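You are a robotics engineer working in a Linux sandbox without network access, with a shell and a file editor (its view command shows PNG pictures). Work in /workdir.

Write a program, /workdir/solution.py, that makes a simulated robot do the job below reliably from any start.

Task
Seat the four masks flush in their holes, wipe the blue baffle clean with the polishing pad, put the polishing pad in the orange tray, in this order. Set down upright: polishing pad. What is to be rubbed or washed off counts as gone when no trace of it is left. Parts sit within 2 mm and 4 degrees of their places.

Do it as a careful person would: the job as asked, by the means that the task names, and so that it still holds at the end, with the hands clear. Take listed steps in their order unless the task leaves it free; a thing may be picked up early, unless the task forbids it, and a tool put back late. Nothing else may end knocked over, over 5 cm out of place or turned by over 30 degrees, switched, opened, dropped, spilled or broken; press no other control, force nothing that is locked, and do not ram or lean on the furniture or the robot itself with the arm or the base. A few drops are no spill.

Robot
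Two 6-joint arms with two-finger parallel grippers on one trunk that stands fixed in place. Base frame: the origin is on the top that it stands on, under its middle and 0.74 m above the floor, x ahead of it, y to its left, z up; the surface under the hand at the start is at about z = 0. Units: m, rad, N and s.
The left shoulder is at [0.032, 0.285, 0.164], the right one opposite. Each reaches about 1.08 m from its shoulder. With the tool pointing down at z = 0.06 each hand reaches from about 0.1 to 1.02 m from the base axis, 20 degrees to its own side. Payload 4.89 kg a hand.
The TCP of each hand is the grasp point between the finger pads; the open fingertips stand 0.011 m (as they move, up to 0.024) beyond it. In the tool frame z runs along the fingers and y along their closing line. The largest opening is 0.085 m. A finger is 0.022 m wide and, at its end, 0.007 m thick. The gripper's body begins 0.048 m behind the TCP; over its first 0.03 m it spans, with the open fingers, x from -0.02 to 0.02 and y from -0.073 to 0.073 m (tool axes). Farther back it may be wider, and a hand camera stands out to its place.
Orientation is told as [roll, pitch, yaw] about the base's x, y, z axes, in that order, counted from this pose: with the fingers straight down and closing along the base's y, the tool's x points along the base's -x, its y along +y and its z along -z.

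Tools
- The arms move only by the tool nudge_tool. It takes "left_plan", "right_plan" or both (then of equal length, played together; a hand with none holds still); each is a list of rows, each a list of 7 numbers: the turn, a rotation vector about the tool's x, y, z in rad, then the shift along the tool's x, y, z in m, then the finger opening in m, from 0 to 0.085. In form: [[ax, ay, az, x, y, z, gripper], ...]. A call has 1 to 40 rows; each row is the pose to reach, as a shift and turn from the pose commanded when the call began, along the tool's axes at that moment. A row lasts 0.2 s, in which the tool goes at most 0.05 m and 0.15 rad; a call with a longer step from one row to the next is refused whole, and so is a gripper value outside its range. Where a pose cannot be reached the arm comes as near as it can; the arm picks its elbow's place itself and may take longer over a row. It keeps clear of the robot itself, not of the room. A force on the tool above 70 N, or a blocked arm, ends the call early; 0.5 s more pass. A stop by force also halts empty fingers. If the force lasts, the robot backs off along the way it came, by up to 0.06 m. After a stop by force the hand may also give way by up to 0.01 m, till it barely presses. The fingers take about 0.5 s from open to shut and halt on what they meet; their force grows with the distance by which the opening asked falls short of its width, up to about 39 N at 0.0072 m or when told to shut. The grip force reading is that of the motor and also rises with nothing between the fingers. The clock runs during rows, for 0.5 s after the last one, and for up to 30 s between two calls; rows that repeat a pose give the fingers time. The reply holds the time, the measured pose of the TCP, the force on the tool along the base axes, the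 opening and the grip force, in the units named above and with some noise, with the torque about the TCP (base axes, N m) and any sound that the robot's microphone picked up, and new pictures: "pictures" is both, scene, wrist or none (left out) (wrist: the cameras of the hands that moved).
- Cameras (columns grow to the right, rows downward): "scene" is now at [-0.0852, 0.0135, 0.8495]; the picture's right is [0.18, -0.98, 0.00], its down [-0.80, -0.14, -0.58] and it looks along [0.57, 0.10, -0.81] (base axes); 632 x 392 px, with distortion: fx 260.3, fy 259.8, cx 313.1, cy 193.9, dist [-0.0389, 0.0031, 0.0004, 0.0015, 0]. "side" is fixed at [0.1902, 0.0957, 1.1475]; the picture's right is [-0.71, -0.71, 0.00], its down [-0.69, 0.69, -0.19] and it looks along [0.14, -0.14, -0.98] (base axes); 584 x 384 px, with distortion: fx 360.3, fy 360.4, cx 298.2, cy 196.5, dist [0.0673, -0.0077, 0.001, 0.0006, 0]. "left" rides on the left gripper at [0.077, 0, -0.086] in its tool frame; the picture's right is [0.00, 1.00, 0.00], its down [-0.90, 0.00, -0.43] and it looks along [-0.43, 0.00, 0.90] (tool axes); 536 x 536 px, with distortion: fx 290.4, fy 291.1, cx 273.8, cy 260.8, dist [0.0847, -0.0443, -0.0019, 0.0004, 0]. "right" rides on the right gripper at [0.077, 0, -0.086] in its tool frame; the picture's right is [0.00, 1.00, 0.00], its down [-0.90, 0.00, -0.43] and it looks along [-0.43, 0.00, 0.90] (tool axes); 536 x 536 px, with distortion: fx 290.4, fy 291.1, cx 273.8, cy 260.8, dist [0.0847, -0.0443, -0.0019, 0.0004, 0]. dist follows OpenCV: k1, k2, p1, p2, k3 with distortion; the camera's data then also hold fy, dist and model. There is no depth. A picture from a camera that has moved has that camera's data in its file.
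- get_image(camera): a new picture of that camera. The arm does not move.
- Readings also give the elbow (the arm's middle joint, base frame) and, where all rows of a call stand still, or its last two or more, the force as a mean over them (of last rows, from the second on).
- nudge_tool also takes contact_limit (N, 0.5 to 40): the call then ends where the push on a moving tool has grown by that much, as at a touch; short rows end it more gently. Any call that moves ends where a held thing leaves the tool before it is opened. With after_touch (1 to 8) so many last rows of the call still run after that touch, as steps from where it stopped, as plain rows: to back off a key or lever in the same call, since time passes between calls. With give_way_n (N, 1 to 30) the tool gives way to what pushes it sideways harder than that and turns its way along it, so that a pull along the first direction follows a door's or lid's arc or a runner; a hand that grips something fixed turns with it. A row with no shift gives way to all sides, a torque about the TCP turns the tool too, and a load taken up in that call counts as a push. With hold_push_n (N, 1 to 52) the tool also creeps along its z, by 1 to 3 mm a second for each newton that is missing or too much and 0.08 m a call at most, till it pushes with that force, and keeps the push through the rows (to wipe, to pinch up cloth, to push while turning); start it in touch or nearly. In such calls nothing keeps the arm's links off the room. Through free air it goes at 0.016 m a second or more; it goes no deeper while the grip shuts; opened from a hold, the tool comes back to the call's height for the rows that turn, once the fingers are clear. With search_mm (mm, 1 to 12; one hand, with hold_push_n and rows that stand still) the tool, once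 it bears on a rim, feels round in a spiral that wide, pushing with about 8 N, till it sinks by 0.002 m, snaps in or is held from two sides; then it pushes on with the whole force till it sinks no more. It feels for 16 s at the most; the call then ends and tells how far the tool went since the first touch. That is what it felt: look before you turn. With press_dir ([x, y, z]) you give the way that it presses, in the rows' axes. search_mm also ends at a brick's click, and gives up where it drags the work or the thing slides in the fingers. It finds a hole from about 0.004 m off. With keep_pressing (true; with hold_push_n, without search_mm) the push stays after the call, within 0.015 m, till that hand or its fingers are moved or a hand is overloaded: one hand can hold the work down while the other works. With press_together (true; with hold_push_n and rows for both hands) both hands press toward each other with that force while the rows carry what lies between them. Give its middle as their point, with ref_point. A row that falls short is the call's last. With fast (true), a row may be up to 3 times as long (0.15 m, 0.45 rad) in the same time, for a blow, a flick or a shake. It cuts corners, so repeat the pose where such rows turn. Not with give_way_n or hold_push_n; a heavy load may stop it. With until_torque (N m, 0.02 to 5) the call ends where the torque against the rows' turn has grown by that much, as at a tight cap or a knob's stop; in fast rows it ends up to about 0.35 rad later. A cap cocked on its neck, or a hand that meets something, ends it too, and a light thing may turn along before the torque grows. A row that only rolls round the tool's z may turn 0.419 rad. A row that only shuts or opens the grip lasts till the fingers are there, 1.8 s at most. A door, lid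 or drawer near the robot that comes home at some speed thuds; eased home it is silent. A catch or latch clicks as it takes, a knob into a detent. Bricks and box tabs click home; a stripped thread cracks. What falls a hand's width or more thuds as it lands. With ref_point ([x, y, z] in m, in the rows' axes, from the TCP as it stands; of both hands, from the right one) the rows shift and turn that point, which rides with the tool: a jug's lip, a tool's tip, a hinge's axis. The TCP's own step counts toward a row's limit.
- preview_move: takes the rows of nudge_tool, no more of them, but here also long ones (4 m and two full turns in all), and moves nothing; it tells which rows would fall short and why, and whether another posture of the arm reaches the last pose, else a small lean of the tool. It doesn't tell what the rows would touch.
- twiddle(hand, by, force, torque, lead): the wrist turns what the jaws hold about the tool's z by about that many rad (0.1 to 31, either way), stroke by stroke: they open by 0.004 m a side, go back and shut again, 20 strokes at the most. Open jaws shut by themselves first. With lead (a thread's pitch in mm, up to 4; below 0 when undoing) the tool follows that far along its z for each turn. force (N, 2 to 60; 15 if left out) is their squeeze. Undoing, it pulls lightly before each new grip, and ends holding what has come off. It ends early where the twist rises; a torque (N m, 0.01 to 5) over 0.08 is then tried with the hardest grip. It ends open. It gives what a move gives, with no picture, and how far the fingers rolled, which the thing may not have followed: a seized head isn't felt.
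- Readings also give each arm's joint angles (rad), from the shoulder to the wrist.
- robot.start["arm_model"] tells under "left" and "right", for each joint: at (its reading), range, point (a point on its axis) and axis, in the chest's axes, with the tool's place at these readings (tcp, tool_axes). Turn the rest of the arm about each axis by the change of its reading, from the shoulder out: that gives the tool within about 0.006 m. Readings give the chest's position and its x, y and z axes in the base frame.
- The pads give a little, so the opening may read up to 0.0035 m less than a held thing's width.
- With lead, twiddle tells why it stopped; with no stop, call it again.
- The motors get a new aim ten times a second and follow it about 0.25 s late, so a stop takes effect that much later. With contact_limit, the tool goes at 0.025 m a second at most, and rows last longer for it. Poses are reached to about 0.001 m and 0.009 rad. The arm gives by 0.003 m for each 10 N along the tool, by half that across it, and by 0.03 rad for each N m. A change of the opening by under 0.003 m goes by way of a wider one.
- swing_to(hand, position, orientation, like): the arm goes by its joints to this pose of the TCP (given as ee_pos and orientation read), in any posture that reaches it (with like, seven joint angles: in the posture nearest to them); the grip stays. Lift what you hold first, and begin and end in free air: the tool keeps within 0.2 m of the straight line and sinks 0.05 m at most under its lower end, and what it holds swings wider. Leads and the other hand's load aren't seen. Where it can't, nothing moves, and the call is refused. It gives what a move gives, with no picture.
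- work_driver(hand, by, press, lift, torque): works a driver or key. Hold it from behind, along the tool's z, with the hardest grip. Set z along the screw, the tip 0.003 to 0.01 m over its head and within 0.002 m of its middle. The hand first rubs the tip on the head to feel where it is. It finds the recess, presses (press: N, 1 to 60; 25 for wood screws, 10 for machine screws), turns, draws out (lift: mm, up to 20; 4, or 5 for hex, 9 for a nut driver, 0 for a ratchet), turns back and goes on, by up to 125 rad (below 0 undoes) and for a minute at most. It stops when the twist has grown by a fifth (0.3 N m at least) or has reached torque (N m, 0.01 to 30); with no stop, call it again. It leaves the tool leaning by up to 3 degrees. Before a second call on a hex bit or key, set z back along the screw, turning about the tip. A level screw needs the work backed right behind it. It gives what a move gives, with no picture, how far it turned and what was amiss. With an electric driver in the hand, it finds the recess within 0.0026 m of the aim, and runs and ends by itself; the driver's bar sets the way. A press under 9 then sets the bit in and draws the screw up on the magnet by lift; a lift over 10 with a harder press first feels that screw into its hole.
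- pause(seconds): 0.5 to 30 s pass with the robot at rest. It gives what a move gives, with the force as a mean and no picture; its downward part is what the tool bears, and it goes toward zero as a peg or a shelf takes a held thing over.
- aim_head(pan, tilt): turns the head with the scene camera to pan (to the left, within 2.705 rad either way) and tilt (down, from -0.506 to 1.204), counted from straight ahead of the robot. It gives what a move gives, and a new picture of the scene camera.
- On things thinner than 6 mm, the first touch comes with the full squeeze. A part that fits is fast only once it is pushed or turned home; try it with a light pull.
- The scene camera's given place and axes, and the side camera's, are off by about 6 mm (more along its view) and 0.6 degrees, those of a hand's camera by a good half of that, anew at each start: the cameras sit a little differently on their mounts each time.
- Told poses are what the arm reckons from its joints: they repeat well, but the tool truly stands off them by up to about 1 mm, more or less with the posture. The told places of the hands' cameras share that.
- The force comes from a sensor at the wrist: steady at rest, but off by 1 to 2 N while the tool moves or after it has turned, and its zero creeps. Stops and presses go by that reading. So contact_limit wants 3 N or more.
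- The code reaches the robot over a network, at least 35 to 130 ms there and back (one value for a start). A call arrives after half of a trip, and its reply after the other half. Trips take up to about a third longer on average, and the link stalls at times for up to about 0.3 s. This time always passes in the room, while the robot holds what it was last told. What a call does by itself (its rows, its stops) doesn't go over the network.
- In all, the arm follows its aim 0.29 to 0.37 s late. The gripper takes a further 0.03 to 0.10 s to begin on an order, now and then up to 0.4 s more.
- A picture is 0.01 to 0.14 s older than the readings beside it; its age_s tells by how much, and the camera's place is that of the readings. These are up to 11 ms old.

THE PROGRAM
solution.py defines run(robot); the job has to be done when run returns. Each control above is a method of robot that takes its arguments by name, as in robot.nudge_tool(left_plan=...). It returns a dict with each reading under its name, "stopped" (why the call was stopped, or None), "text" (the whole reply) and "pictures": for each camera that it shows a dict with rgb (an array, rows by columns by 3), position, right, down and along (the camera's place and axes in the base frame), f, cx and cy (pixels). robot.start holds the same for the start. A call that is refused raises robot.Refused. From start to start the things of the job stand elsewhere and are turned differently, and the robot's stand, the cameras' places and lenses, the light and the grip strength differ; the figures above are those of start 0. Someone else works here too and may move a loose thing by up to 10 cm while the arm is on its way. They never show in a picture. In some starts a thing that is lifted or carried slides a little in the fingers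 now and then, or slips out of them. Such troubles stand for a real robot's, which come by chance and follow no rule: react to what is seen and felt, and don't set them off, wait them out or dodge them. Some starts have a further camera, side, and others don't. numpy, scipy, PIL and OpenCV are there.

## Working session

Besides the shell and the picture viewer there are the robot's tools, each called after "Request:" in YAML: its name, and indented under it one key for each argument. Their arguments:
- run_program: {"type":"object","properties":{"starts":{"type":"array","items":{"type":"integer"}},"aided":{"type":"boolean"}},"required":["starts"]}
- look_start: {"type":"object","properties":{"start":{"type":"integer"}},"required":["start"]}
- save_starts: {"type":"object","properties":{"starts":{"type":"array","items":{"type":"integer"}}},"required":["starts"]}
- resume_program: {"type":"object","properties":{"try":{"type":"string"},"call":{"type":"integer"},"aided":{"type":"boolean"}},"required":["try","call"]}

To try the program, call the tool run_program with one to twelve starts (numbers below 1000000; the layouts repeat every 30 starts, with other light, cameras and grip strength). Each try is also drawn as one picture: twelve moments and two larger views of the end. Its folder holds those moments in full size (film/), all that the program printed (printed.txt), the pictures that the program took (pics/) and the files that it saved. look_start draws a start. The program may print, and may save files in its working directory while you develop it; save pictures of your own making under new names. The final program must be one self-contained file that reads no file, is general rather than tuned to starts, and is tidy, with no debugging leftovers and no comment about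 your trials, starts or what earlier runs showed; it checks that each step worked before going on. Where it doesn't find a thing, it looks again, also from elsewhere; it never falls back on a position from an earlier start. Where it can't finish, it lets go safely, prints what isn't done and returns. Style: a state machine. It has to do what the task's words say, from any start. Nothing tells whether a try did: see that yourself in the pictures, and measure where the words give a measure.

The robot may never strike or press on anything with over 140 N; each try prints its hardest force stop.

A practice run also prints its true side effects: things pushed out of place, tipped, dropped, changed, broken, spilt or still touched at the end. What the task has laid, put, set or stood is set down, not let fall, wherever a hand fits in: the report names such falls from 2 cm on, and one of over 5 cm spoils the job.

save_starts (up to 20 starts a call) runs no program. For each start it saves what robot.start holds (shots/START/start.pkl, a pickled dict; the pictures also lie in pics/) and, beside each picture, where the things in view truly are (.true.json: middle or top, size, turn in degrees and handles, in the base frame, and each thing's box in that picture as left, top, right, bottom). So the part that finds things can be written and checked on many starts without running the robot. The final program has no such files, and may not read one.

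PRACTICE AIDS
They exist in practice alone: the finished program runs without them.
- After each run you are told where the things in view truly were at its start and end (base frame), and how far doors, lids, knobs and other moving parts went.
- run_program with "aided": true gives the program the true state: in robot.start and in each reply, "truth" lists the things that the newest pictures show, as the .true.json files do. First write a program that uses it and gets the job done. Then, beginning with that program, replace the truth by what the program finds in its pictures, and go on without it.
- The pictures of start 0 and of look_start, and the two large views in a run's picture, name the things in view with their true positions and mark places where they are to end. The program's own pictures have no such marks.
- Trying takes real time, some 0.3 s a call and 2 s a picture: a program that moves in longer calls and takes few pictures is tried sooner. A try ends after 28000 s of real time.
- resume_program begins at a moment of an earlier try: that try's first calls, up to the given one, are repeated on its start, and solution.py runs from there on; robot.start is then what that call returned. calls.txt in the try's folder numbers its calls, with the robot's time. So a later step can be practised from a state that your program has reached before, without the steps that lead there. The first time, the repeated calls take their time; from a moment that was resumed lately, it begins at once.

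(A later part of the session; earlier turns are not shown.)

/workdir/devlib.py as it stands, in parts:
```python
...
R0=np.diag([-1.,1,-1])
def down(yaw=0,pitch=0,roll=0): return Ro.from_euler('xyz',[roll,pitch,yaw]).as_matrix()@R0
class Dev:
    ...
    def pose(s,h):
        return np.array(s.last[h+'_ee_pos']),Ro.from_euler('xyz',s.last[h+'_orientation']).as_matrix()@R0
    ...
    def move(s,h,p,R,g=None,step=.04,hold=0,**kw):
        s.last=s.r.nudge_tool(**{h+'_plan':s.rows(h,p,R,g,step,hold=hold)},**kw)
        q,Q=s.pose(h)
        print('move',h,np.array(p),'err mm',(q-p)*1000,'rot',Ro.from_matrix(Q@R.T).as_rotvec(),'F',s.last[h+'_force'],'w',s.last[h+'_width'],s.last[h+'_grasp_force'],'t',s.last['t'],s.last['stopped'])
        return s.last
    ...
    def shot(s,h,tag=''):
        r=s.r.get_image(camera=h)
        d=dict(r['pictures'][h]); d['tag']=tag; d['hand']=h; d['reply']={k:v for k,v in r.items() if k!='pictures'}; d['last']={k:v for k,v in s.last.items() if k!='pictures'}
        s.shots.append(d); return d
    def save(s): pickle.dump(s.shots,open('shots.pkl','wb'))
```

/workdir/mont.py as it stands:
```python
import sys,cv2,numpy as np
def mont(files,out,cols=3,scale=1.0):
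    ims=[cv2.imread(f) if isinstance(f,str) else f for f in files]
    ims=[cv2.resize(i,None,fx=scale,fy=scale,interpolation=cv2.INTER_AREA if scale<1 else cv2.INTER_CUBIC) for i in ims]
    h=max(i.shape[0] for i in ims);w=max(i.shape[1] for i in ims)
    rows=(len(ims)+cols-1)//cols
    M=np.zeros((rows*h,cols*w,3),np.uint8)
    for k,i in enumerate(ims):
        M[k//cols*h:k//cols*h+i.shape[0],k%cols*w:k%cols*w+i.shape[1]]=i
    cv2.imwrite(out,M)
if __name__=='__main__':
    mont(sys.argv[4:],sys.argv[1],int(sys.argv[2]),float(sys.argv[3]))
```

```bash
cd /workdir; cut -c1-170 runs/004_start0/printed.txt | grep -v ^left | sed -n 5,34p; python3 - <<'E'
import pickle
from devlib import *
from mont import mont
S=pickle.load(open('runs/004_start0/shots.pkl','rb'))
for s in S[:8]:
    h=s['hand']; L=s['last']; R=Ro.from_euler('xyz',L[h+'_orientation']).as_matrix()@R0
    print(h,R.T@(s['position']-L[h+'_ee_pos']),R.T@s['along'],R.T@s['right'],s['age_s'])
mont([S[i]['rgb'][...,::-1].copy() for i in (1,3,4,7,12,15,17,18)],'v/a.png',4,.85)
E
```

```text
move right [0.3622 0.02   0.2336] err mm [ 0.2314  0.4    -0.6313] rot [0.    0.    0.001] F [-0.2, -0.5, 0.1] w 0.0853 0.0 t 8.7 None
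move right [0.3375 0.0635 0.1545] err mm [ 0.3004 -0.2816  0.1704] rot [ 0.0028  0.0046 -0.004 ] F [-1.8, 5.5, -3.4] w 0.0853 0.0 t 11.8 None
move right [0.2922 0.0427 0.1545] err mm [-0.191  -0.4458 -0.2296] rot [-0.0022  0.0002  0.002 ] F [-2.2, 9.7, -4.4] w 0.0853 0.0 t 14.7 None
move right [0.2428 0.0725 0.1173] err mm [ 0.3148  0.6319 -0.1741] rot [ 0.0007 -0.0039 -0.0016] F [-2.1, 8.9, -4.0] w 0.0853 0.1 t 16.6 None
move right [0.3669 0.1149 0.1173] err mm [-0.1811 -0.1637 -0.2741] rot [-0.0018  0.0035  0.0016] F [0.0, 5.2, -1.9] w 0.0853 0.0 t 19.7 None
move right [0.411  0.02   0.1356] err mm [-0.4226 -0.1     0.5844] rot [ 0.0019  0.002  -0.0006] F [0.8, -0.4, -0.2] w 0.0853 0.1 t 22.6 None
move right [ 0.3538 -0.0171  0.1545] err mm [ 0.5599  0.2287 -0.9296] rot [-0.0042 -0.0027  0.    ] F [1.8, -4.6, 1.3] w 0.0853 0.1 t 25.4 None
move right [0.3333 0.02   0.1617] err mm [-0.6832 -0.1     1.2055] rot [ 0.0048 -0.     -0.0005] F [-1.2, -0.3, -0.9] w 0.0853 0.0 t 28.1 None
move right [0.3996 0.165  0.0853] err mm [ 0.6157 -0.2    -1.4157] rot [-0.005 -0.001 -0.004] F [-0.7, -0.1, -0.9] w 0.0853 0.2 t 30.2 None
move right [0.3996 0.065  0.0853] err mm [-0.1843  0.      0.4843] rot [0.003 0.    0.005] F [-0.2, -0.1, -0.9] w 0.0853 0.1 t 31.9 None
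move right [ 0.3996 -0.035   0.0853] err mm [ 0.1157  0.2    -0.5157] rot [-0.    -0.003 -0.004] F [-0.5, -0.3, 0.0] w 0.0853 0.1 t 33.6 None
move right [ 0.3996 -0.135   0.0853] err mm [0.1157 0.5    0.2843] rot [-0.003  0.004  0.007] F [-0.6, -0.5, -0.6] w 0.0853 0.1 t 35.4 None
move right [ 0.25 -0.12  0.07] err mm [0.5 0.  0.2] rot [ 0.007 -0.002 -0.004] F [0.1, -0.1, -0.7] w 0.0164 0.0 t 37.5 None
move right [ 0.25 -0.12  0.03] err mm [ 0.8  0.3 17.2] rot [-0.002 -0.003 -0.004] F [0.4, -0.5, 1.0] w 0.0164 0.0 t 40.9 stopped in row 14 (right hand): the force on the 
t: 40.9
right_ee_pos: [0.2508, -0.1197, 0.0472]
right_orientation: [-0.002, -0.003, -0.004]
right_force: [0.4, -0.5, 1.0]
right_ft_torque: [0.07, 0.04, 0.01]
right_width: 0.0164
right_grasp_force: 0.0
right_joint angles: [0.621, -0.056, 0.0, 2.496, 2.44, 1.574, 0.625]
right_elbow: [0.0372, -0.4282, 0.5882]
right joints allow a turn about the tool's z of: [2.443, -3.665]
chest position: [0.0001, -0.0002, 0.164]
chest axes: [[1.0, 0.0, 0.0], [0.0, 1.0, 0.0], [0.0, 0.0, 1.0]]
head pan, tilt: [0.178, 0.951]
stopped in row 14 (right hand): the force on the tool changed by as much as was asked; the comman
[0.2508, -0.1197, 0.0473] [0.49, -0.41, 0.57]
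move right [ 0.25 -0.12  0.12] err mm [-0.5 -0.8  0. ] rot [-0.002  0.002  0.004] F [-0.3, 0.4, 0.6] w 0.0848 0.2 t 43.7 None
right [ 0.0767  0.0005 -0.086 ] [-0.4313 -0.0017  0.9022] [-0.0024  1.      0.0008] 0.026
right [ 0.0768  0.0002 -0.086 ] [-0.4305 -0.0017  0.9027] [-0.0012  1.      0.0013] 0.033
right [ 0.0767 -0.0003 -0.0862] [-0.4282 -0.0004  0.9037] [-0.0004  1.      0.0001] 0.04
right [ 0.0768 -0.0001 -0.0861] [-0.4289  0.0001  0.9033] [-0.0016  1.     -0.0009] 0.025
right [ 0.0765  0.0001 -0.0861] [-0.4308 -0.0018  0.9025] [-0.0022  1.      0.001 ] 0.042
right [ 0.0767  0.0003 -0.0862] [-0.4325 -0.0009  0.9017] [-0.0006  1.      0.0007] 0.026
right [ 0.0771  0.0002 -0.0862] [-0.4316  0.0001  0.9021] [-0.0002  1.0001 -0.0002] 0.044
right [ 0.0767 -0.0001 -0.0859] [-0.4323 -0.0001  0.9017] [0.0001 1.     0.0002] 0.028
```

View /workdir/v/a.png

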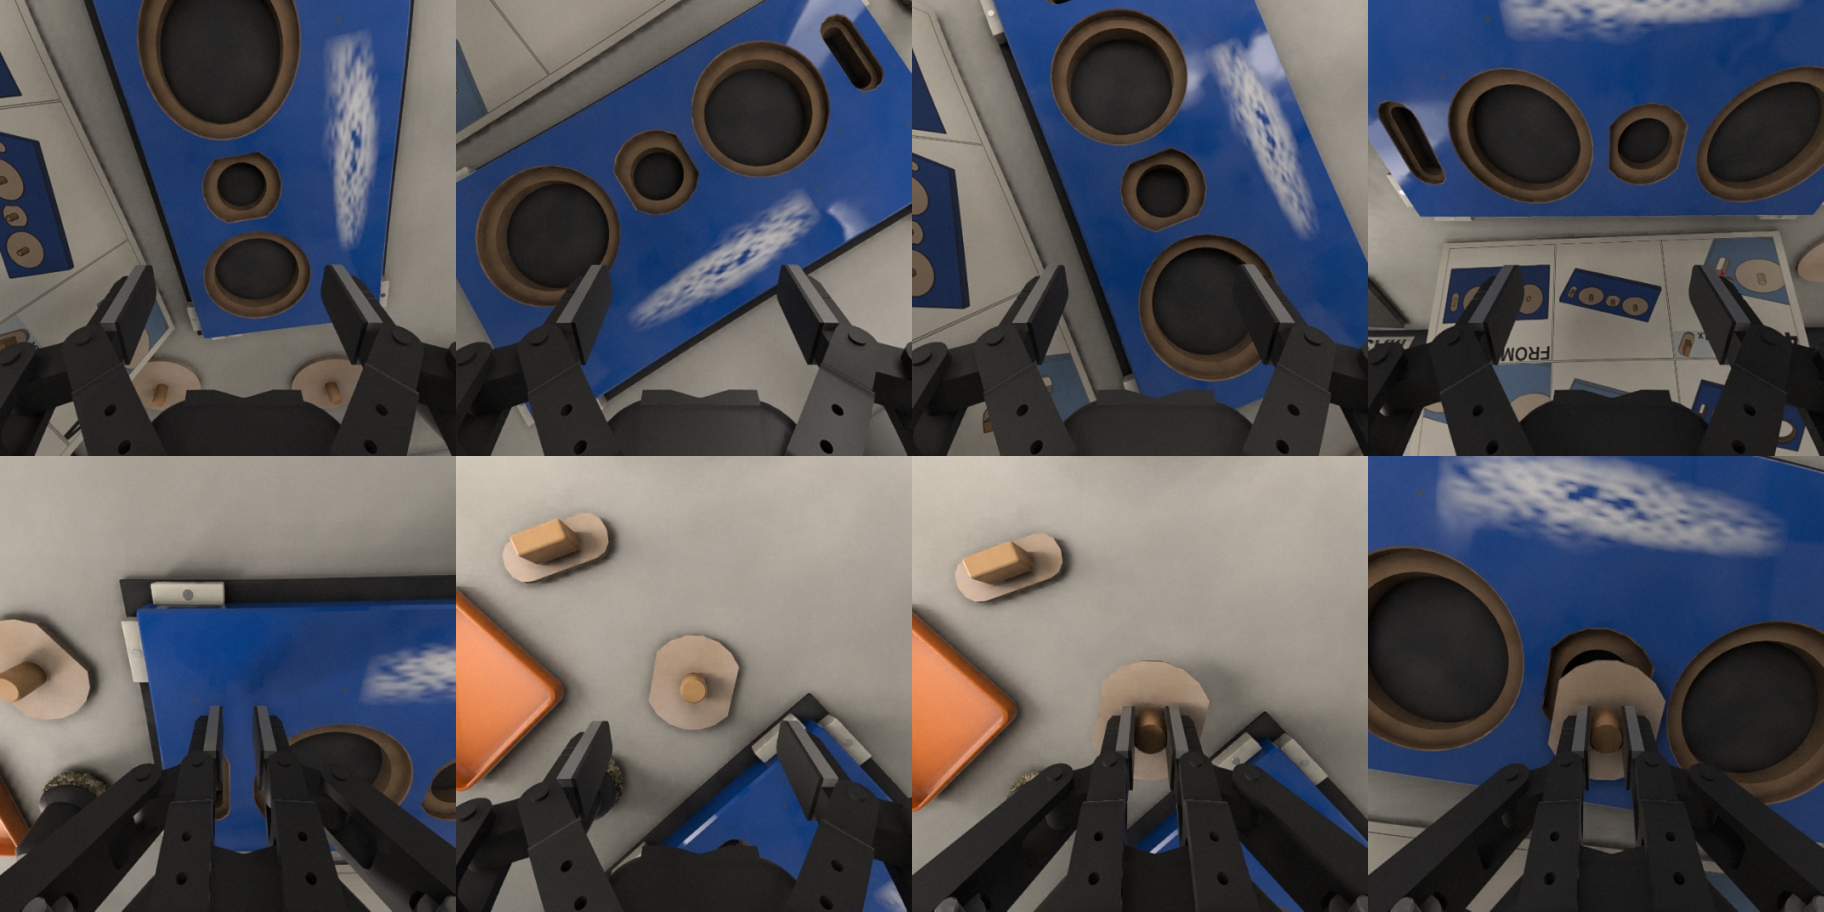

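```bash
cd /workdir; grep "^stopped in" runs/004_start0/printed.txt; cat > vis0.py <<'E'
import numpy as np, cv2, pickle
from scipy.spatial.transform import Rotation as Ro
from scipy.optimize import least_squares
from scipy import ndimage as ndi
np.set_printoptions(precision=4,suppress=True,linewidth=200)
def proj(s,P,fix=np.zeros(6)):
    A=Ro.from_matrix(np.c_[s['right'],s['down'],s['along']]).as_matrix()
    c=(P-s['position']-A@fix[:3])@(A@Ro.from_rotvec(fix[3:6]).as_matrix())
    x,y=c[...,0]/c[...,2],c[...,1]/c[...,2]; k1,k2,p1,p2,k3=s['dist']; r=x*x+y*y
    g=1+r*(k1+r*(k2+r*k3)); e=1+(fix[6] if len(fix)>6 else 0)
    return np.stack([e*s['f']*(x*g+2*p1*x*y+p2*(r+2*x*x))+s['cx'],e*s['fy']*(y*g+p1*(r+2*y*y)+2*p2*x*y)+s['cy']],-1)
def rect(s,c,z,half,res,fix=np.zeros(6),yaw=0):
    a=np.arange(-half[0],half[0]+1e-9,res); b=np.arange(-half[1],half[1]+1e-9,res)
    X,Y=np.meshgrid(a,b,indexing='ij'); X,Y=X*np.cos(yaw)-Y*np.sin(yaw),X*np.sin(yaw)+Y*np.cos(yaw)
    uv=proj(s,np.stack([X+c[0],Y+c[1],X*0+z],-1),fix).astype(np.float32)
    return cv2.remap(s['rgb'],uv[...,0],uv[...,1],cv2.INTER_CUBIC)
def edges(s,sig,P,N,fix,rng):
    u=proj(s,P,fix); t=proj(s,P+1e-4*np.cross([0,0,1],N),fix)-u; n=np.c_[t[:,1],-t[:,0]]; n/=np.linalg.norm(n,axis=1)[:,None]
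    n*=np.sign(((proj(s,P+1e-4*N,fix)-u)*n).sum(1))[:,None]
    o=np.arange(-rng-2,rng+2.01,.25); q=u[:,None]+o[None,:,None]*n[:,None]
    pr=ndi.map_coordinates(sig,[q[...,1],q[...,0]],order=1)
    g=ndi.gaussian_filter1d(pr,3,axis=1,order=1)*4; k=g[:,8:-8].argmax(1)+8; i=np.arange(len(k))
    a,b,c=g[i,k-1],g[i,k],g[i,k+1]; off=o[k]+.25*np.clip(.5*(a-c)/(a-2*b+c-1e-9),-1,1)
    cc=(P-s['position'])@np.c_[s['right'],s['down'],s['along']]
    ok=(b>10)&(q.min((1,2))>2)&(q[...,0].max(1)<533)&(q[...,1].max(1)<305)&(np.hypot(cc[:,0],cc[:,1])<1.3*cc[:,2])
    return ok,u+off[:,None]*n,n
E
cat > cal0.py <<'E'
from vis0 import *
S=pickle.load(open('runs/004_start0/shots.pkl','rb'))
an=np.linspace(0,2*np.pi,90,endpoint=False); N=np.c_[np.cos(an),np.sin(an),an*0]
def model(x): return np.vstack([[x[7],x[8],x[11]]+N*x[12],[x[9],x[10],x[11]]+N*x[12]])
def cal(ids,freef=True):
    x=np.r_[np.zeros(7),.345,.165,.345,-.035,.023,.0595]
    for rng in (12,6,3,2):
        ob=[]
        for i in ids:
            s=S[i]; r=s['rgb'].astype(float); ob.append((s,)+edges(s,r[...,2]-r[...,0],model(x),np.vstack([N,N]),x[:7],rng))
        f=lambda x:[((proj(s,model(x),x[:7])-e)*n).sum(1)[ok] for s,ok,e,n in ob]
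        x=least_squares(lambda x:np.concatenate(f(x)+[[0 if freef else x[6]*1e5]]),x,loss='soft_l1',f_scale=.5,x_scale=.001).x
    print(ids,'\n',x*1000,[round(float(np.std(r)),2) for r in f(x)]); return x
x=cal(range(12)); cal(range(8)); x=cal(range(12),False); cal([0,3,4],False); cal([0,1,5],False);cal([1,3,5,7],False)
np.save('fix0.npy',x[:7])
E
python3 cal0.py
```

```text
stopped in row 14 (right hand): the force on the tool changed by as much as was asked; the comman
range(0, 12) 
 [ -2.7699  -0.9189  -5.6599   1.9791   0.9181   1.2663  -1.2126 330.4173 161.947  330.2334 -48.0686  23.0788  59.4499] [0.11, 0.11, 0.14, 0.18, 0.13, 0.16, 0.27, 0.3, 0.15, 0.18, 0.25, 0.31]
range(0, 8) 
 [ -2.6741  -0.9329  -5.6276   1.4511  -0.6117   5.3967  -3.8194 331.0525 162.2396 329.9369 -48.1883  23.1603  59.5665] [0.11, 0.14, 0.15, 0.13, 0.14, 0.17, 0.28, 0.22]
range(0, 12) 
 [ -2.7839  -0.8847  -5.8266   2.209    0.9625   1.2668  -0.0001 330.4112 161.927  330.235  -48.0648  23.0601  59.4468] [0.11, 0.11, 0.15, 0.19, 0.13, 0.16, 0.27, 0.3, 0.16, 0.17, 0.28, 0.3]
[0, 3, 4] 
 [ -2.8995  -0.9431  -6.0713   1.7825  -0.3048   7.2474  -0.     331.2802 162.0463 329.8653 -48.0069  23.1838  59.4703] [0.11, 0.12, 0.11]
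[0, 1, 5] 
 [ -3.1053  -1.0186  -5.8191   1.7509   1.4361   3.0491  -0.     330.6849 161.9443 330.1923 -48.0614  22.9739  59.4607] [0.11, 0.1, 0.1]
[1, 3, 5, 7] 
 [ -3.2585   8.7637 -39.7596   1.6689  -0.5221   7.1574  -0.     331.4999 184.006  329.7974 -58.7498  23.0926  68.7288] [0.1, 0.12, 0.16, 0.17]
```

```bash
cd /workdir; cat > m1.py <<'E'
from vis0 import *
from mont import mont
S=pickle.load(open('runs/004_start0/shots.pkl','rb')); S3=pickle.load(open('runs/003_start0/shots.pkl','rb'))
fix=np.load('fix0.npy')
def grid(im,half,res):
    im=np.ascontiguousarray(im[...,::-1]); im=cv2.convertScaleAbs(im,alpha=1.4)
    for m in range(-60,61,10):
        k=int(round((m/1000+half)/res)); 
        ov=im.copy(); cv2.line(ov,(k,0),(k,999),(0,255,0),1); cv2.line(ov,(0,k),(999,k),(0,255,0),1); im=cv2.addWeighted(ov,.35,im,.65,0)
    return im
h=.045;r=.00015
ims=[rect(S[9],(.330,.057),.023,(h,h),r,fix),rect(S[11],(.330,-.14),.023,(h,h),r,fix),rect(S[15],(.24,-.255),.005,(h,h),r,fix,np.radians(35)),
 rect(S[15],(.24,-.255),.029,(h,h),r,fix,np.radians(35)),rect(S3[10],(.242,-.384),.005,(h,h),r,fix,np.radians(-25)),rect(S3[10],(.242,-.384),.027,(h,h),r,fix,np.radians(-25))]
mont([grid(i,h,r) for i in ims],'v/a.png',3)
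E
python3 m1.py
```

```text
(no output)
```

View /workdir/v/a.png

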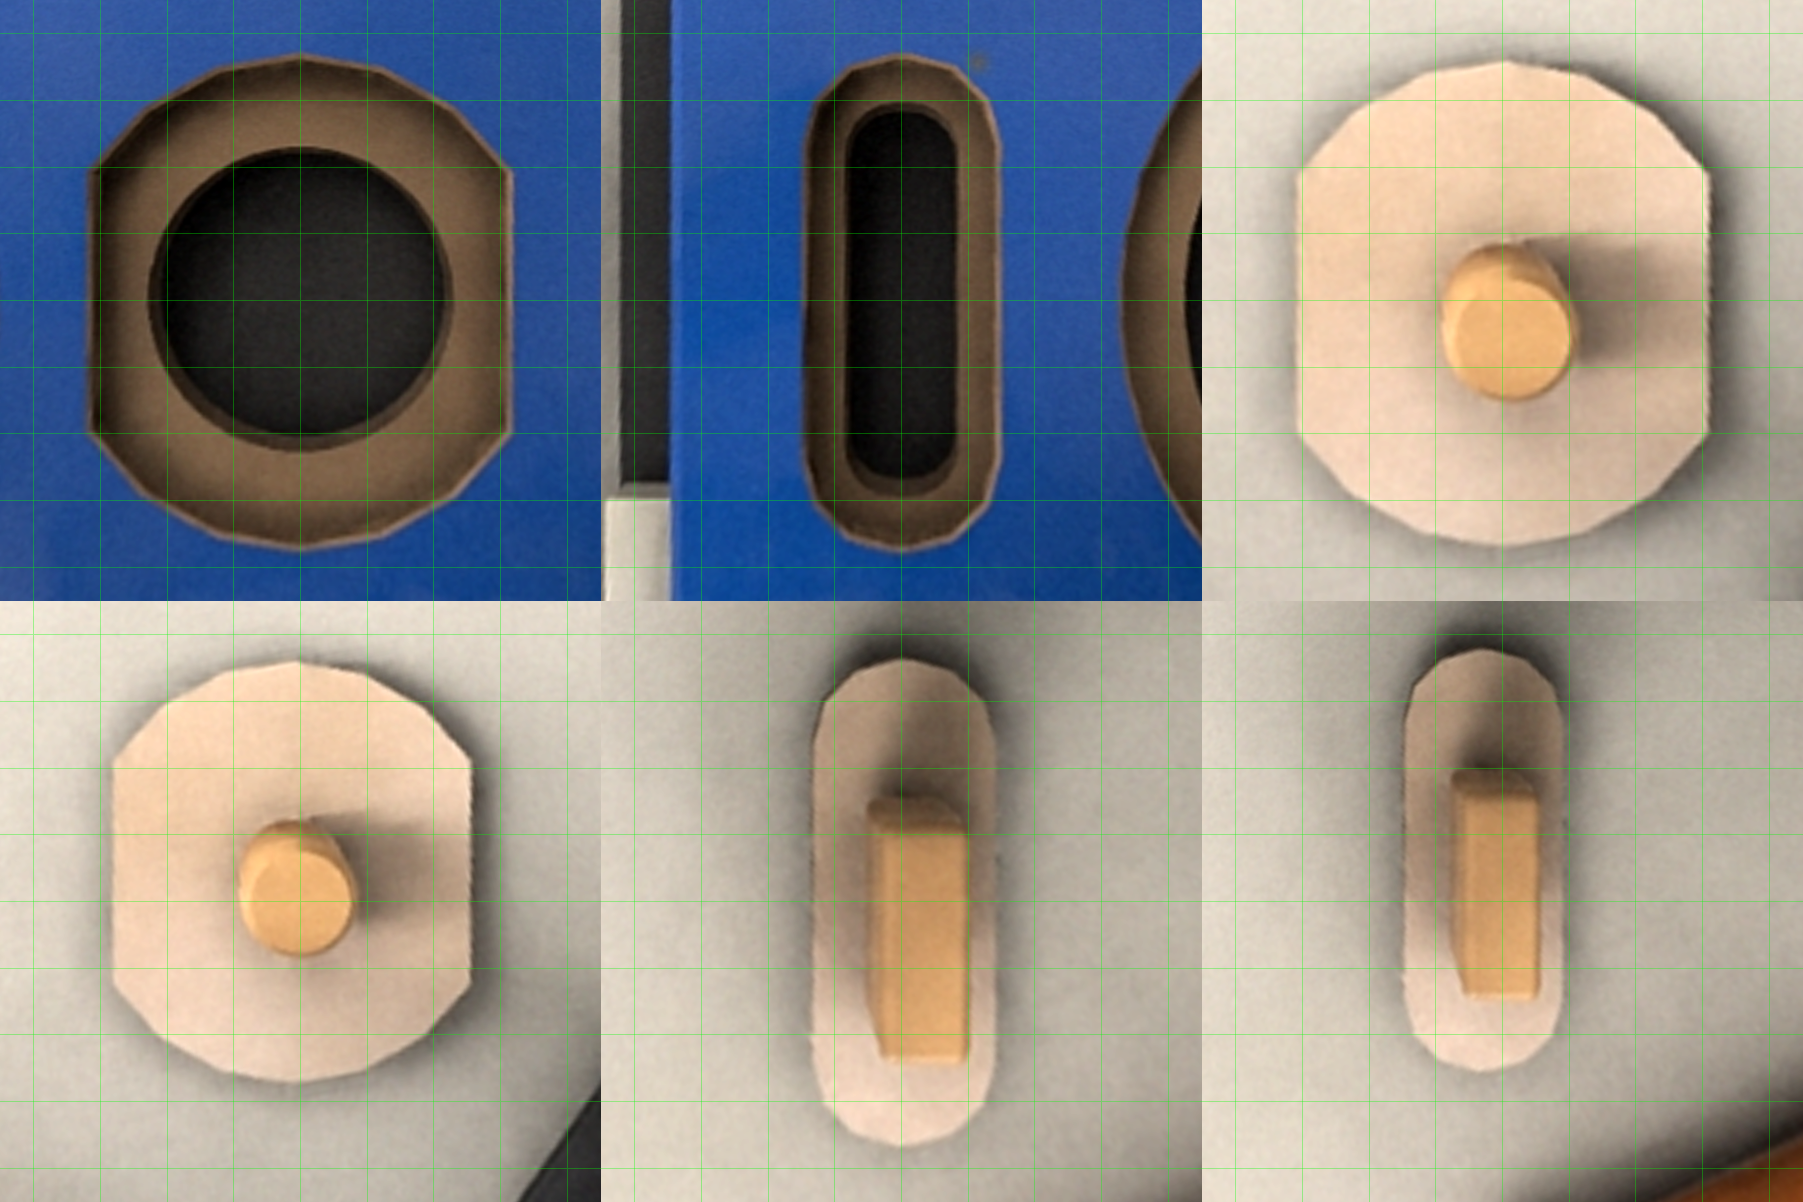

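```bash
cd /workdir; cat > e3.py <<'E'
def run(robot):
    d=Dev(robot)
    import builtins; global print; print=lambda *a,**k:None
    def view(h,target,dist,yaw,tilt,tag,roll=0):
        R=down(yaw,tilt,roll); ray=R@np.array([-np.sin(.15),0,np.cos(.15)])
        d.move(h,np.array(target)-dist*ray-R@np.array([.077,0,-.086]),R,hold=2); return d.shot(h,tag)
    try:
        for h in ['left','right']:
            p,_=d.pose(h); d.move(h,[p[0],p[1],max(p[2],.34)],down())
        view('left',[.42,.33,0],.42,0,.15,'over'); view('left',[.24,.31,0],.40,0,.15,'over')
        view('right',[.42,-.31,0],.42,0,.15,'over'); s=view('right',[.22,-.29,0],.40,0,.15,'over')
        view('right',[.29,.0,0],.32,0,.15,'baffle')
        s=view('right',[.27,.03,0],.24,1.3,.15,'baffle')
        c=[t for t in s['reply']['truth']+d.shots[3]['reply']['truth'] if t['name']=='polishing pad'][0]['centre']
        view('right',[c[0],c[1],0],.24,0,.15,'pad')
        view('right',[c[0],c[1]-.03,0],.22,1.3,-.3,'pad')
    finally: d.save()
E
cat devlib.py e3.py > solution.py
```

```text
(no output)
```

Request:
run_program:
  starts: [1,2,4,7,9,12,16,23]
  aided: true

```text
start 1: the program ran to its end; ended at 24 s after 18 calls; force stops 0; side effects: none; picture: runs/005_start1/film.png
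truly, at the start (base frame, m): woofer mask middle [0.211, 0.387, 0.014], turned -95.0 degrees; woofer mask middle [0.462, 0.364, 0.014], turned -83.0 degrees; tweeter mask middle [0.199, -0.26, 0.014], turned -49.0 degrees; port mask middle [0.237, -0.369, 0.013], turned -98.0 degrees; polishing pad middle [0.369, -0.239, 0.03], turned -86.0 degrees; blue baffle middle [0.302, 0.035, 0.014], turned -90.0 degrees; orange tray top [0.365, -0.37, 0.004], turned -90.0 degrees; leaflet middle [0.556, -0.005, 0.133], turned -85.0 degrees; notebook middle [0.6, -0.435, 0.007], turned -6.0 degrees; orange tray middle [0.365, -0.37, 0.009], turned -90.0 degrees
truly, at the end (base frame, m): woofer mask middle [0.211, 0.387, 0.014], turned -95.0 degrees; woofer mask middle [0.462, 0.364, 0.014], turned -83.0 degrees; tweeter mask middle [0.199, -0.26, 0.014], turned -49.0 degrees; port mask middle [0.237, -0.369, 0.013], turned -98.0 degrees; polishing pad middle [0.369, -0.239, 0.03], turned -86.0 degrees; blue baffle middle [0.302, 0.035, 0.014], turned -90.0 degrees; orange tray top [0.365, -0.37, 0.004], turned -90.0 degrees; orange tray middle [0.365, -0.37, 0.009], turned -90.0 degrees; notebook middle [0.6, -0.435, 0.007], turned -6.0 degrees; leaflet middle [0.556, -0.005, 0.133], turned -85.0 degrees

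start 2: the program ran to its end; ended at 23 s after 18 calls; force stops 0; side effects: none; picture: runs/005_start2/film.png
truly, at the start (base frame, m): woofer mask middle [0.188, 0.361, 0.014], turned -90.0 degrees; woofer mask middle [0.538, 0.321, 0.014], turned -111.0 degrees; tweeter mask middle [0.225, -0.252, 0.014], turned -57.0 degrees; port mask middle [0.118, -0.241, 0.013], turned -85.0 degrees; polishing pad middle [0.397, -0.259, 0.03], turned -103.0 degrees; blue baffle middle [0.302, 0.035, 0.014], turned -90.0 degrees; orange tray top [0.365, -0.37, 0.004], turned -90.0 degrees; notebook middle [0.6, -0.435, 0.007], turned -6.0 degrees; orange tray middle [0.365, -0.37, 0.009], turned -90.0 degrees; leaflet middle [0.567, -0.077, 0.133], turned -92.0 degrees
truly, at the end (base frame, m): woofer mask middle [0.188, 0.361, 0.014], turned -90.0 degrees; woofer mask middle [0.538, 0.321, 0.014], turned -111.0 degrees; tweeter mask middle [0.225, -0.252, 0.014], turned -57.0 degrees; port mask middle [0.118, -0.241, 0.013], turned -85.0 degrees; polishing pad middle [0.397, -0.259, 0.03], turned -103.0 degrees; blue baffle middle [0.302, 0.035, 0.014], turned -90.0 degrees; orange tray top [0.365, -0.37, 0.004], turned -90.0 degrees; orange tray middle [0.365, -0.37, 0.009], turned -90.0 degrees; leaflet middle [0.567, -0.077, 0.133], turned -92.0 degrees; notebook middle [0.6, -0.435, 0.007], turned -6.0 degrees

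start 4: the program ran to its end; ended at 24 s after 18 calls; force stops 0; side effects: none; picture: runs/005_start4/film.png
truly, at the start (base frame, m): woofer mask middle [0.254, 0.37, 0.014], turned -78.0 degrees; woofer mask middle [0.454, 0.361, 0.014], turned -57.0 degrees; tweeter mask middle [0.247, -0.256, 0.014], turned -50.0 degrees; port mask middle [0.194, -0.375, 0.013], turned -119.0 degrees; polishing pad middle [0.377, -0.246, 0.03], turned -90.0 degrees; blue baffle middle [0.302, 0.035, 0.014], turned -90.0 degrees; orange tray top [0.365, -0.37, 0.004], turned -90.0 degrees; leaflet middle [0.57, -0.008, 0.133], turned -93.0 degrees; notebook middle [0.6, -0.435, 0.007], turned -6.0 degrees; orange tray middle [0.365, -0.37, 0.009], turned -90.0 degrees
truly, at the end (base frame, m): woofer mask middle [0.254, 0.37, 0.014], turned -78.0 degrees; woofer mask middle [0.454, 0.361, 0.014], turned -57.0 degrees; tweeter mask middle [0.247, -0.256, 0.014], turned -50.0 degrees; port mask middle [0.194, -0.375, 0.013], turned -119.0 degrees; polishing pad middle [0.377, -0.246, 0.03], turned -90.0 degrees; blue baffle middle [0.302, 0.035, 0.014], turned -90.0 degrees; orange tray top [0.365, -0.37, 0.004], turned -90.0 degrees; orange tray middle [0.365, -0.37, 0.009], turned -90.0 degrees; notebook middle [0.6, -0.435, 0.007], turned -6.0 degrees; leaflet middle [0.57, -0.008, 0.133], turned -93.0 degrees

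start 7: the program ran to its end; ended at 23 s after 18 calls; force stops 0; side effects: none; picture: runs/005_start7/film.png
truly, at the start (base frame, m): woofer mask middle [0.256, 0.359, 0.014], turned -109.0 degrees; woofer mask middle [0.439, 0.343, 0.014], turned -117.0 degrees; tweeter mask middle [0.19, -0.251, 0.014], turned -80.0 degrees; port mask middle [0.239, -0.403, 0.013], turned -111.0 degrees; polishing pad middle [0.356, -0.26, 0.03], turned -90.0 degrees; blue baffle middle [0.302, 0.035, 0.014], turned -90.0 degrees; orange tray top [0.365, -0.37, 0.004], turned -90.0 degrees; leaflet middle [0.574, 0.031, 0.133], turned -87.0 degrees; notebook middle [0.6, -0.435, 0.007], turned -6.0 degrees; orange tray middle [0.365, -0.37, 0.009], turned -90.0 degrees
truly, at the end (base frame, m): woofer mask middle [0.256, 0.359, 0.014], turned -109.0 degrees; woofer mask middle [0.439, 0.343, 0.014], turned -117.0 degrees; tweeter mask middle [0.19, -0.251, 0.014], turned -80.0 degrees; polishing pad middle [0.356, -0.26, 0.03], turned -90.0 degrees; blue baffle middle [0.302, 0.035, 0.014], turned -90.0 degrees; orange tray top [0.365, -0.37, 0.004], turned -90.0 degrees; orange tray middle [0.365, -0.37, 0.009], turned -90.0 degrees; notebook middle [0.6, -0.435, 0.007], turned -6.0 degrees; leaflet middle [0.574, 0.031, 0.133], turned -87.0 degrees

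start 9: the program ran to its end; ended at 25 s after 18 calls; force stops 0; side effects: none; picture: runs/005_start9/film.png
truly, at the start (base frame, m): woofer mask middle [0.25, 0.389, 0.014], turned -79.0 degrees; woofer mask middle [0.521, 0.365, 0.014], turned -60.0 degrees; tweeter mask middle [0.237, -0.261, 0.014], turned -65.0 degrees; port mask middle [0.134, -0.241, 0.013], turned -127.0 degrees; polishing pad middle [0.422, -0.261, 0.03], turned -120.0 degrees; blue baffle middle [0.302, 0.035, 0.014], turned -90.0 degrees; orange tray top [0.365, -0.37, 0.004], turned -90.0 degrees; leaflet middle [0.596, -0.046, 0.133], turned -85.0 degrees; orange tray middle [0.365, -0.37, 0.009], turned -90.0 degrees; notebook middle [0.6, -0.435, 0.007], turned -6.0 degrees; pen pot middle [0.61, 0.535, 0.049], turned -90.0 degrees
truly, at the end (base frame, m): woofer mask middle [0.25, 0.389, 0.014], turned -79.0 degrees; woofer mask middle [0.521, 0.365, 0.014], turned -60.0 degrees; tweeter mask middle [0.237, -0.261, 0.014], turned -65.0 degrees; port mask middle [0.134, -0.241, 0.013], turned -127.0 degrees; polishing pad middle [0.422, -0.261, 0.03], turned -120.0 degrees; blue baffle middle [0.302, 0.035, 0.014], turned -90.0 degrees; orange tray top [0.365, -0.37, 0.004], turned -90.0 degrees; orange tray middle [0.365, -0.37, 0.009], turned -90.0 degrees; notebook middle [0.6, -0.435, 0.007], turned -6.0 degrees; leaflet middle [0.596, -0.046, 0.133], turned -85.0 degrees

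start 12: the program ran to its end; ended at 23 s after 18 calls; force stops 0; side effects: none; picture: runs/005_start12/film.png
truly, at the start (base frame, m): woofer mask middle [0.244, 0.383, 0.014], turned -116.0 degrees; woofer mask middle [0.435, 0.378, 0.014], turned -59.0 degrees; tweeter mask middle [0.24, -0.255, 0.014], turned -55.0 degrees; port mask middle [0.191, -0.38, 0.013], turned -105.0 degrees; polishing pad middle [0.371, -0.26, 0.03], turned -76.0 degrees; blue baffle middle [0.302, 0.035, 0.014], turned -90.0 degrees; orange tray top [0.365, -0.37, 0.004], turned -90.0 degrees; leaflet middle [0.58, -0.027, 0.133], turned -98.0 degrees; notebook middle [0.6, -0.435, 0.007], turned -6.0 degrees; orange tray middle [0.365, -0.37, 0.009], turned -90.0 degrees
truly, at the end (base frame, m): woofer mask middle [0.244, 0.383, 0.014], turned -116.0 degrees; woofer mask middle [0.435, 0.378, 0.014], turned -59.0 degrees; tweeter mask middle [0.24, -0.255, 0.014], turned -55.0 degrees; port mask middle [0.191, -0.38, 0.013], turned -105.0 degrees; polishing pad middle [0.371, -0.26, 0.03], turned -76.0 degrees; blue baffle middle [0.302, 0.035, 0.014], turned -90.0 degrees; orange tray top [0.365, -0.37, 0.004], turned -90.0 degrees; orange tray middle [0.365, -0.37, 0.009], turned -90.0 degrees; notebook middle [0.6, -0.435, 0.007], turned -6.0 degrees; leaflet middle [0.58, -0.027, 0.133], turned -98.0 degrees

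start 16: the program ran to its end; ended at 23 s after 18 calls; force stops 0; side effects: none; picture: runs/005_start16/film.png
truly, at the start (base frame, m): woofer mask middle [0.261, 0.389, 0.014], turned -97.0 degrees; woofer mask middle [0.428, 0.357, 0.014], turned -124.0 degrees; tweeter mask middle [0.238, -0.258, 0.014], turned -52.0 degrees; port mask middle [0.241, -0.367, 0.013], turned -127.0 degrees; polishing pad middle [0.39, -0.237, 0.03], turned -83.0 degrees; blue baffle middle [0.302, 0.035, 0.014], turned -90.0 degrees; orange tray top [0.365, -0.37, 0.004], turned -90.0 degrees; leaflet middle [0.559, 0.042, 0.133], turned -84.0 degrees; notebook middle [0.6, -0.435, 0.007], turned -6.0 degrees; orange tray middle [0.365, -0.37, 0.009], turned -90.0 degrees
truly, at the end (base frame, m): woofer mask middle [0.261, 0.389, 0.014], turned -97.0 degrees; woofer mask middle [0.428, 0.357, 0.014], turned -124.0 degrees; tweeter mask middle [0.238, -0.258, 0.014], turned -52.0 degrees; port mask middle [0.241, -0.367, 0.013], turned -127.0 degrees; polishing pad middle [0.39, -0.237, 0.03], turned -83.0 degrees; blue baffle middle [0.302, 0.035, 0.014], turned -90.0 degrees; orange tray top [0.365, -0.37, 0.004], turned -90.0 degrees; orange tray middle [0.365, -0.37, 0.009], turned -90.0 degrees; notebook middle [0.6, -0.435, 0.007], turned -6.0 degrees; leaflet middle [0.559, 0.042, 0.133], turned -84.0 degrees

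start 23: the program ran to its end; ended at 22 s after 18 calls; force stops 0; side effects: none; picture: runs/005_start23/film.png
truly, at the start (base frame, m): woofer mask middle [0.222, 0.376, 0.014], turned -114.0 degrees; woofer mask middle [0.393, 0.374, 0.014], turned -82.0 degrees; tweeter mask middle [0.219, -0.261, 0.014], turned -59.0 degrees; port mask middle [0.185, -0.372, 0.013], turned -95.0 degrees; polishing pad middle [0.397, -0.246, 0.03], turned -90.0 degrees; blue baffle middle [0.302, 0.035, 0.014], turned -90.0 degrees; orange tray top [0.365, -0.37, 0.004], turned -90.0 degrees; leaflet middle [0.596, 0.082, 0.133], turned -89.0 degrees; notebook middle [0.6, -0.435, 0.007], turned -6.0 degrees; orange tray middle [0.365, -0.37, 0.009], turned -90.0 degrees; pen pot middle [0.61, 0.535, 0.049], turned -90.0 degrees
truly, at the end (base frame, m): woofer mask middle [0.222, 0.376, 0.014], turned -114.0 degrees; woofer mask middle [0.393, 0.374, 0.014], turned -82.0 degrees; tweeter mask middle [0.219, -0.261, 0.014], turned -59.0 degrees; port mask middle [0.185, -0.372, 0.013], turned -95.0 degrees; polishing pad middle [0.397, -0.246, 0.03], turned -90.0 degrees; blue baffle middle [0.302, 0.035, 0.014], turned -90.0 degrees; orange tray top [0.365, -0.37, 0.004], turned -90.0 degrees; orange tray middle [0.365, -0.37, 0.009], turned -90.0 degrees; notebook middle [0.6, -0.435, 0.007], turned -6.0 degrees; leaflet middle [0.596, 0.082, 0.133], turned -89.0 degrees
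```

```bash
cd /workdir; python3 - <<'E'
import pickle,glob
from mont import mont
ims=[]
for s in (1,2,4,7,9,12,16,23):
    S=pickle.load(open(f'runs/005_start{s}/shots.pkl','rb'))
    ims+=[S[i]['rgb'][:400,:,::-1].copy() for i in (1,3,4)]
mont(ims,'v/a.png',6,.6)
from vis0 import *
S=pickle.load(open('runs/005_start7/shots.pkl','rb'));S2=pickle.load(open('runs/005_start16/shots.pkl','rb'))
mont([cv2.convertScaleAbs(s['rgb'][110:290,160:340,::-1],alpha=1.7) for s in (S[6],S[7],S2[6],S2[7])],'v/b.png',4,2.5)
E
```

```text
(no output)
```

View /workdir/v/a.png

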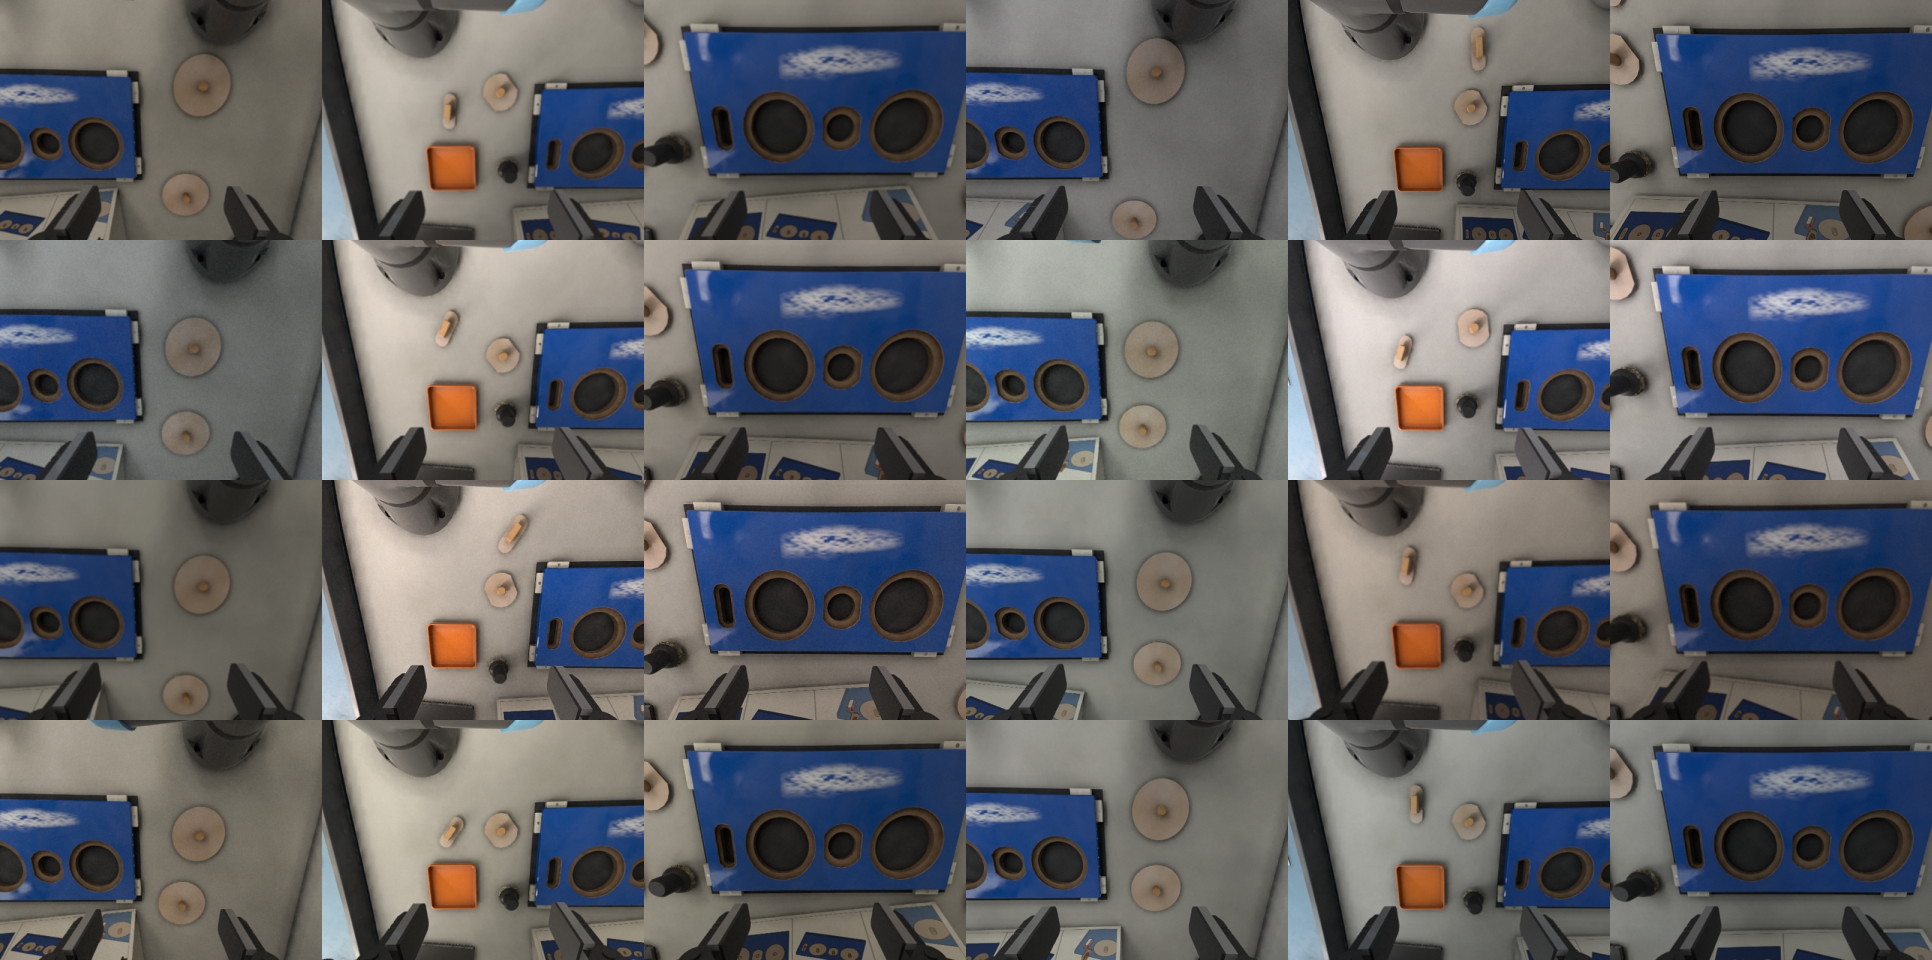

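View /workdir/v/b.png

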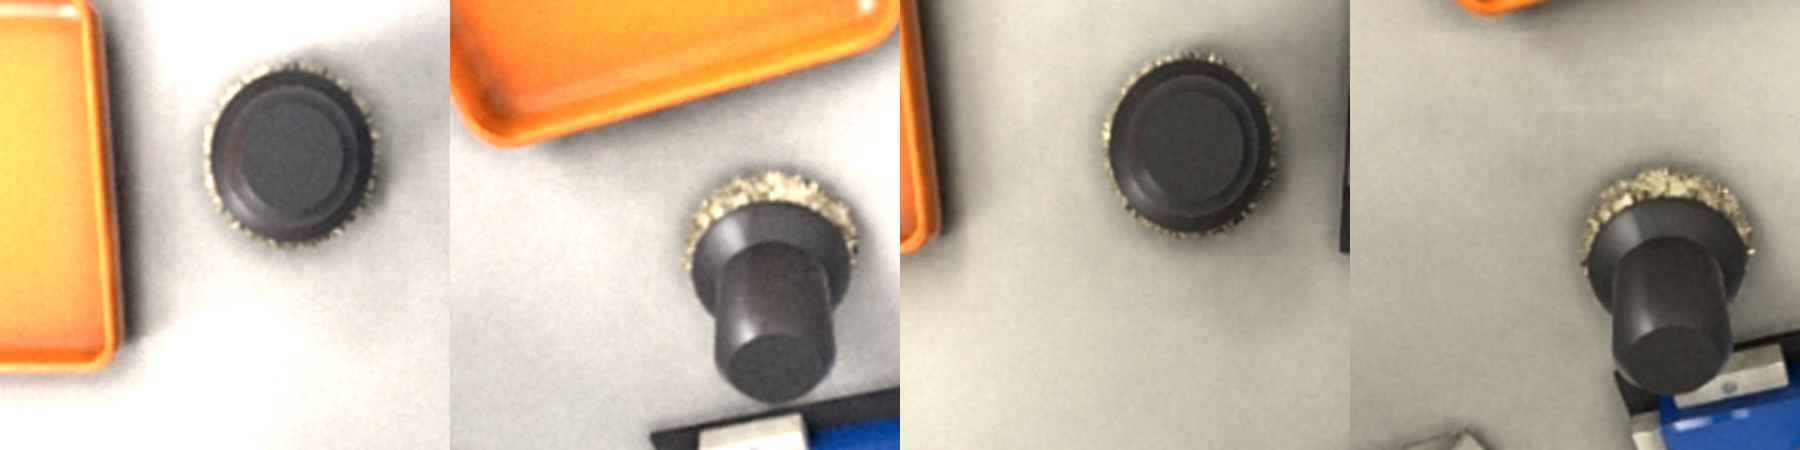

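```bash
cd /workdir; cat > e4.py <<'E'
def thing(d,name,k=0):
    ts=[t for t in d.r.get_image(camera='right')['truth'] if t['name']==name and 'centre' in t]
    return ts[k]
def run(robot):
    d=Dev(robot)
    try:
        for h in ['left','right']:
            p,_=d.pose(h); d.move(h,[p[0],p[1],max(p[2],.34)],down())
        d.move('left',[.36,.36,.34],down())
        d.move('right',[.36,-.27,.3],down())
        h='right'; R=down()
        for k in range(2):
            c=thing(d,'polishing pad')['centre']; d.move(h,[c[0],c[1],.11],R,g=.06,hold=2)
        d.move(h,[c[0],c[1],.048],R,step=.01,contact_limit=8)
        d.move(h,[c[0],c[1],.048],R,g=0,hold=3)
        d.move(h,[c[0],c[1],.09],R); d.move(h,[.24,-.07,.09],R,hold=2); d.shot(h); print(thing(d,'polishing pad'))
        for x,F,y0,y1,st in [(.215,5,-.07,.16,.012),(.265,12,.16,-.07,.012),(.24,12,-.07,.16,.012),(.24,20,.16,-.07,.012),(.24,12,-.07,.16,.025),(.24,12,.16,-.07,.025)]:
            d.move(h,[x,y0,.078],R)
            d.move(h,[x,y0,.06],R,step=.002,contact_limit=4); print(d.last['stopped'])
            p,_=d.pose(h)
            d.move(h,p,R,hold=4,hold_push_n=F)
            p,_=d.pose(h)
            d.move(h,[x,y1,p[2]],R,step=st,hold_push_n=F); print(d.last['text'].split('tilt: ')[-1],d.last['right_ft_torque']); print(thing(d,'polishing pad'))
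            d.move(h,[x,y1,.1],R); d.move(h,[.30,.04,.12],R,hold=2); d.shot(h)
        print(d.shots[-1]['reply']['truth'])
    finally: d.save()
E
cat devlib.py e4.py > solution.py
```

```text
(no output)
```

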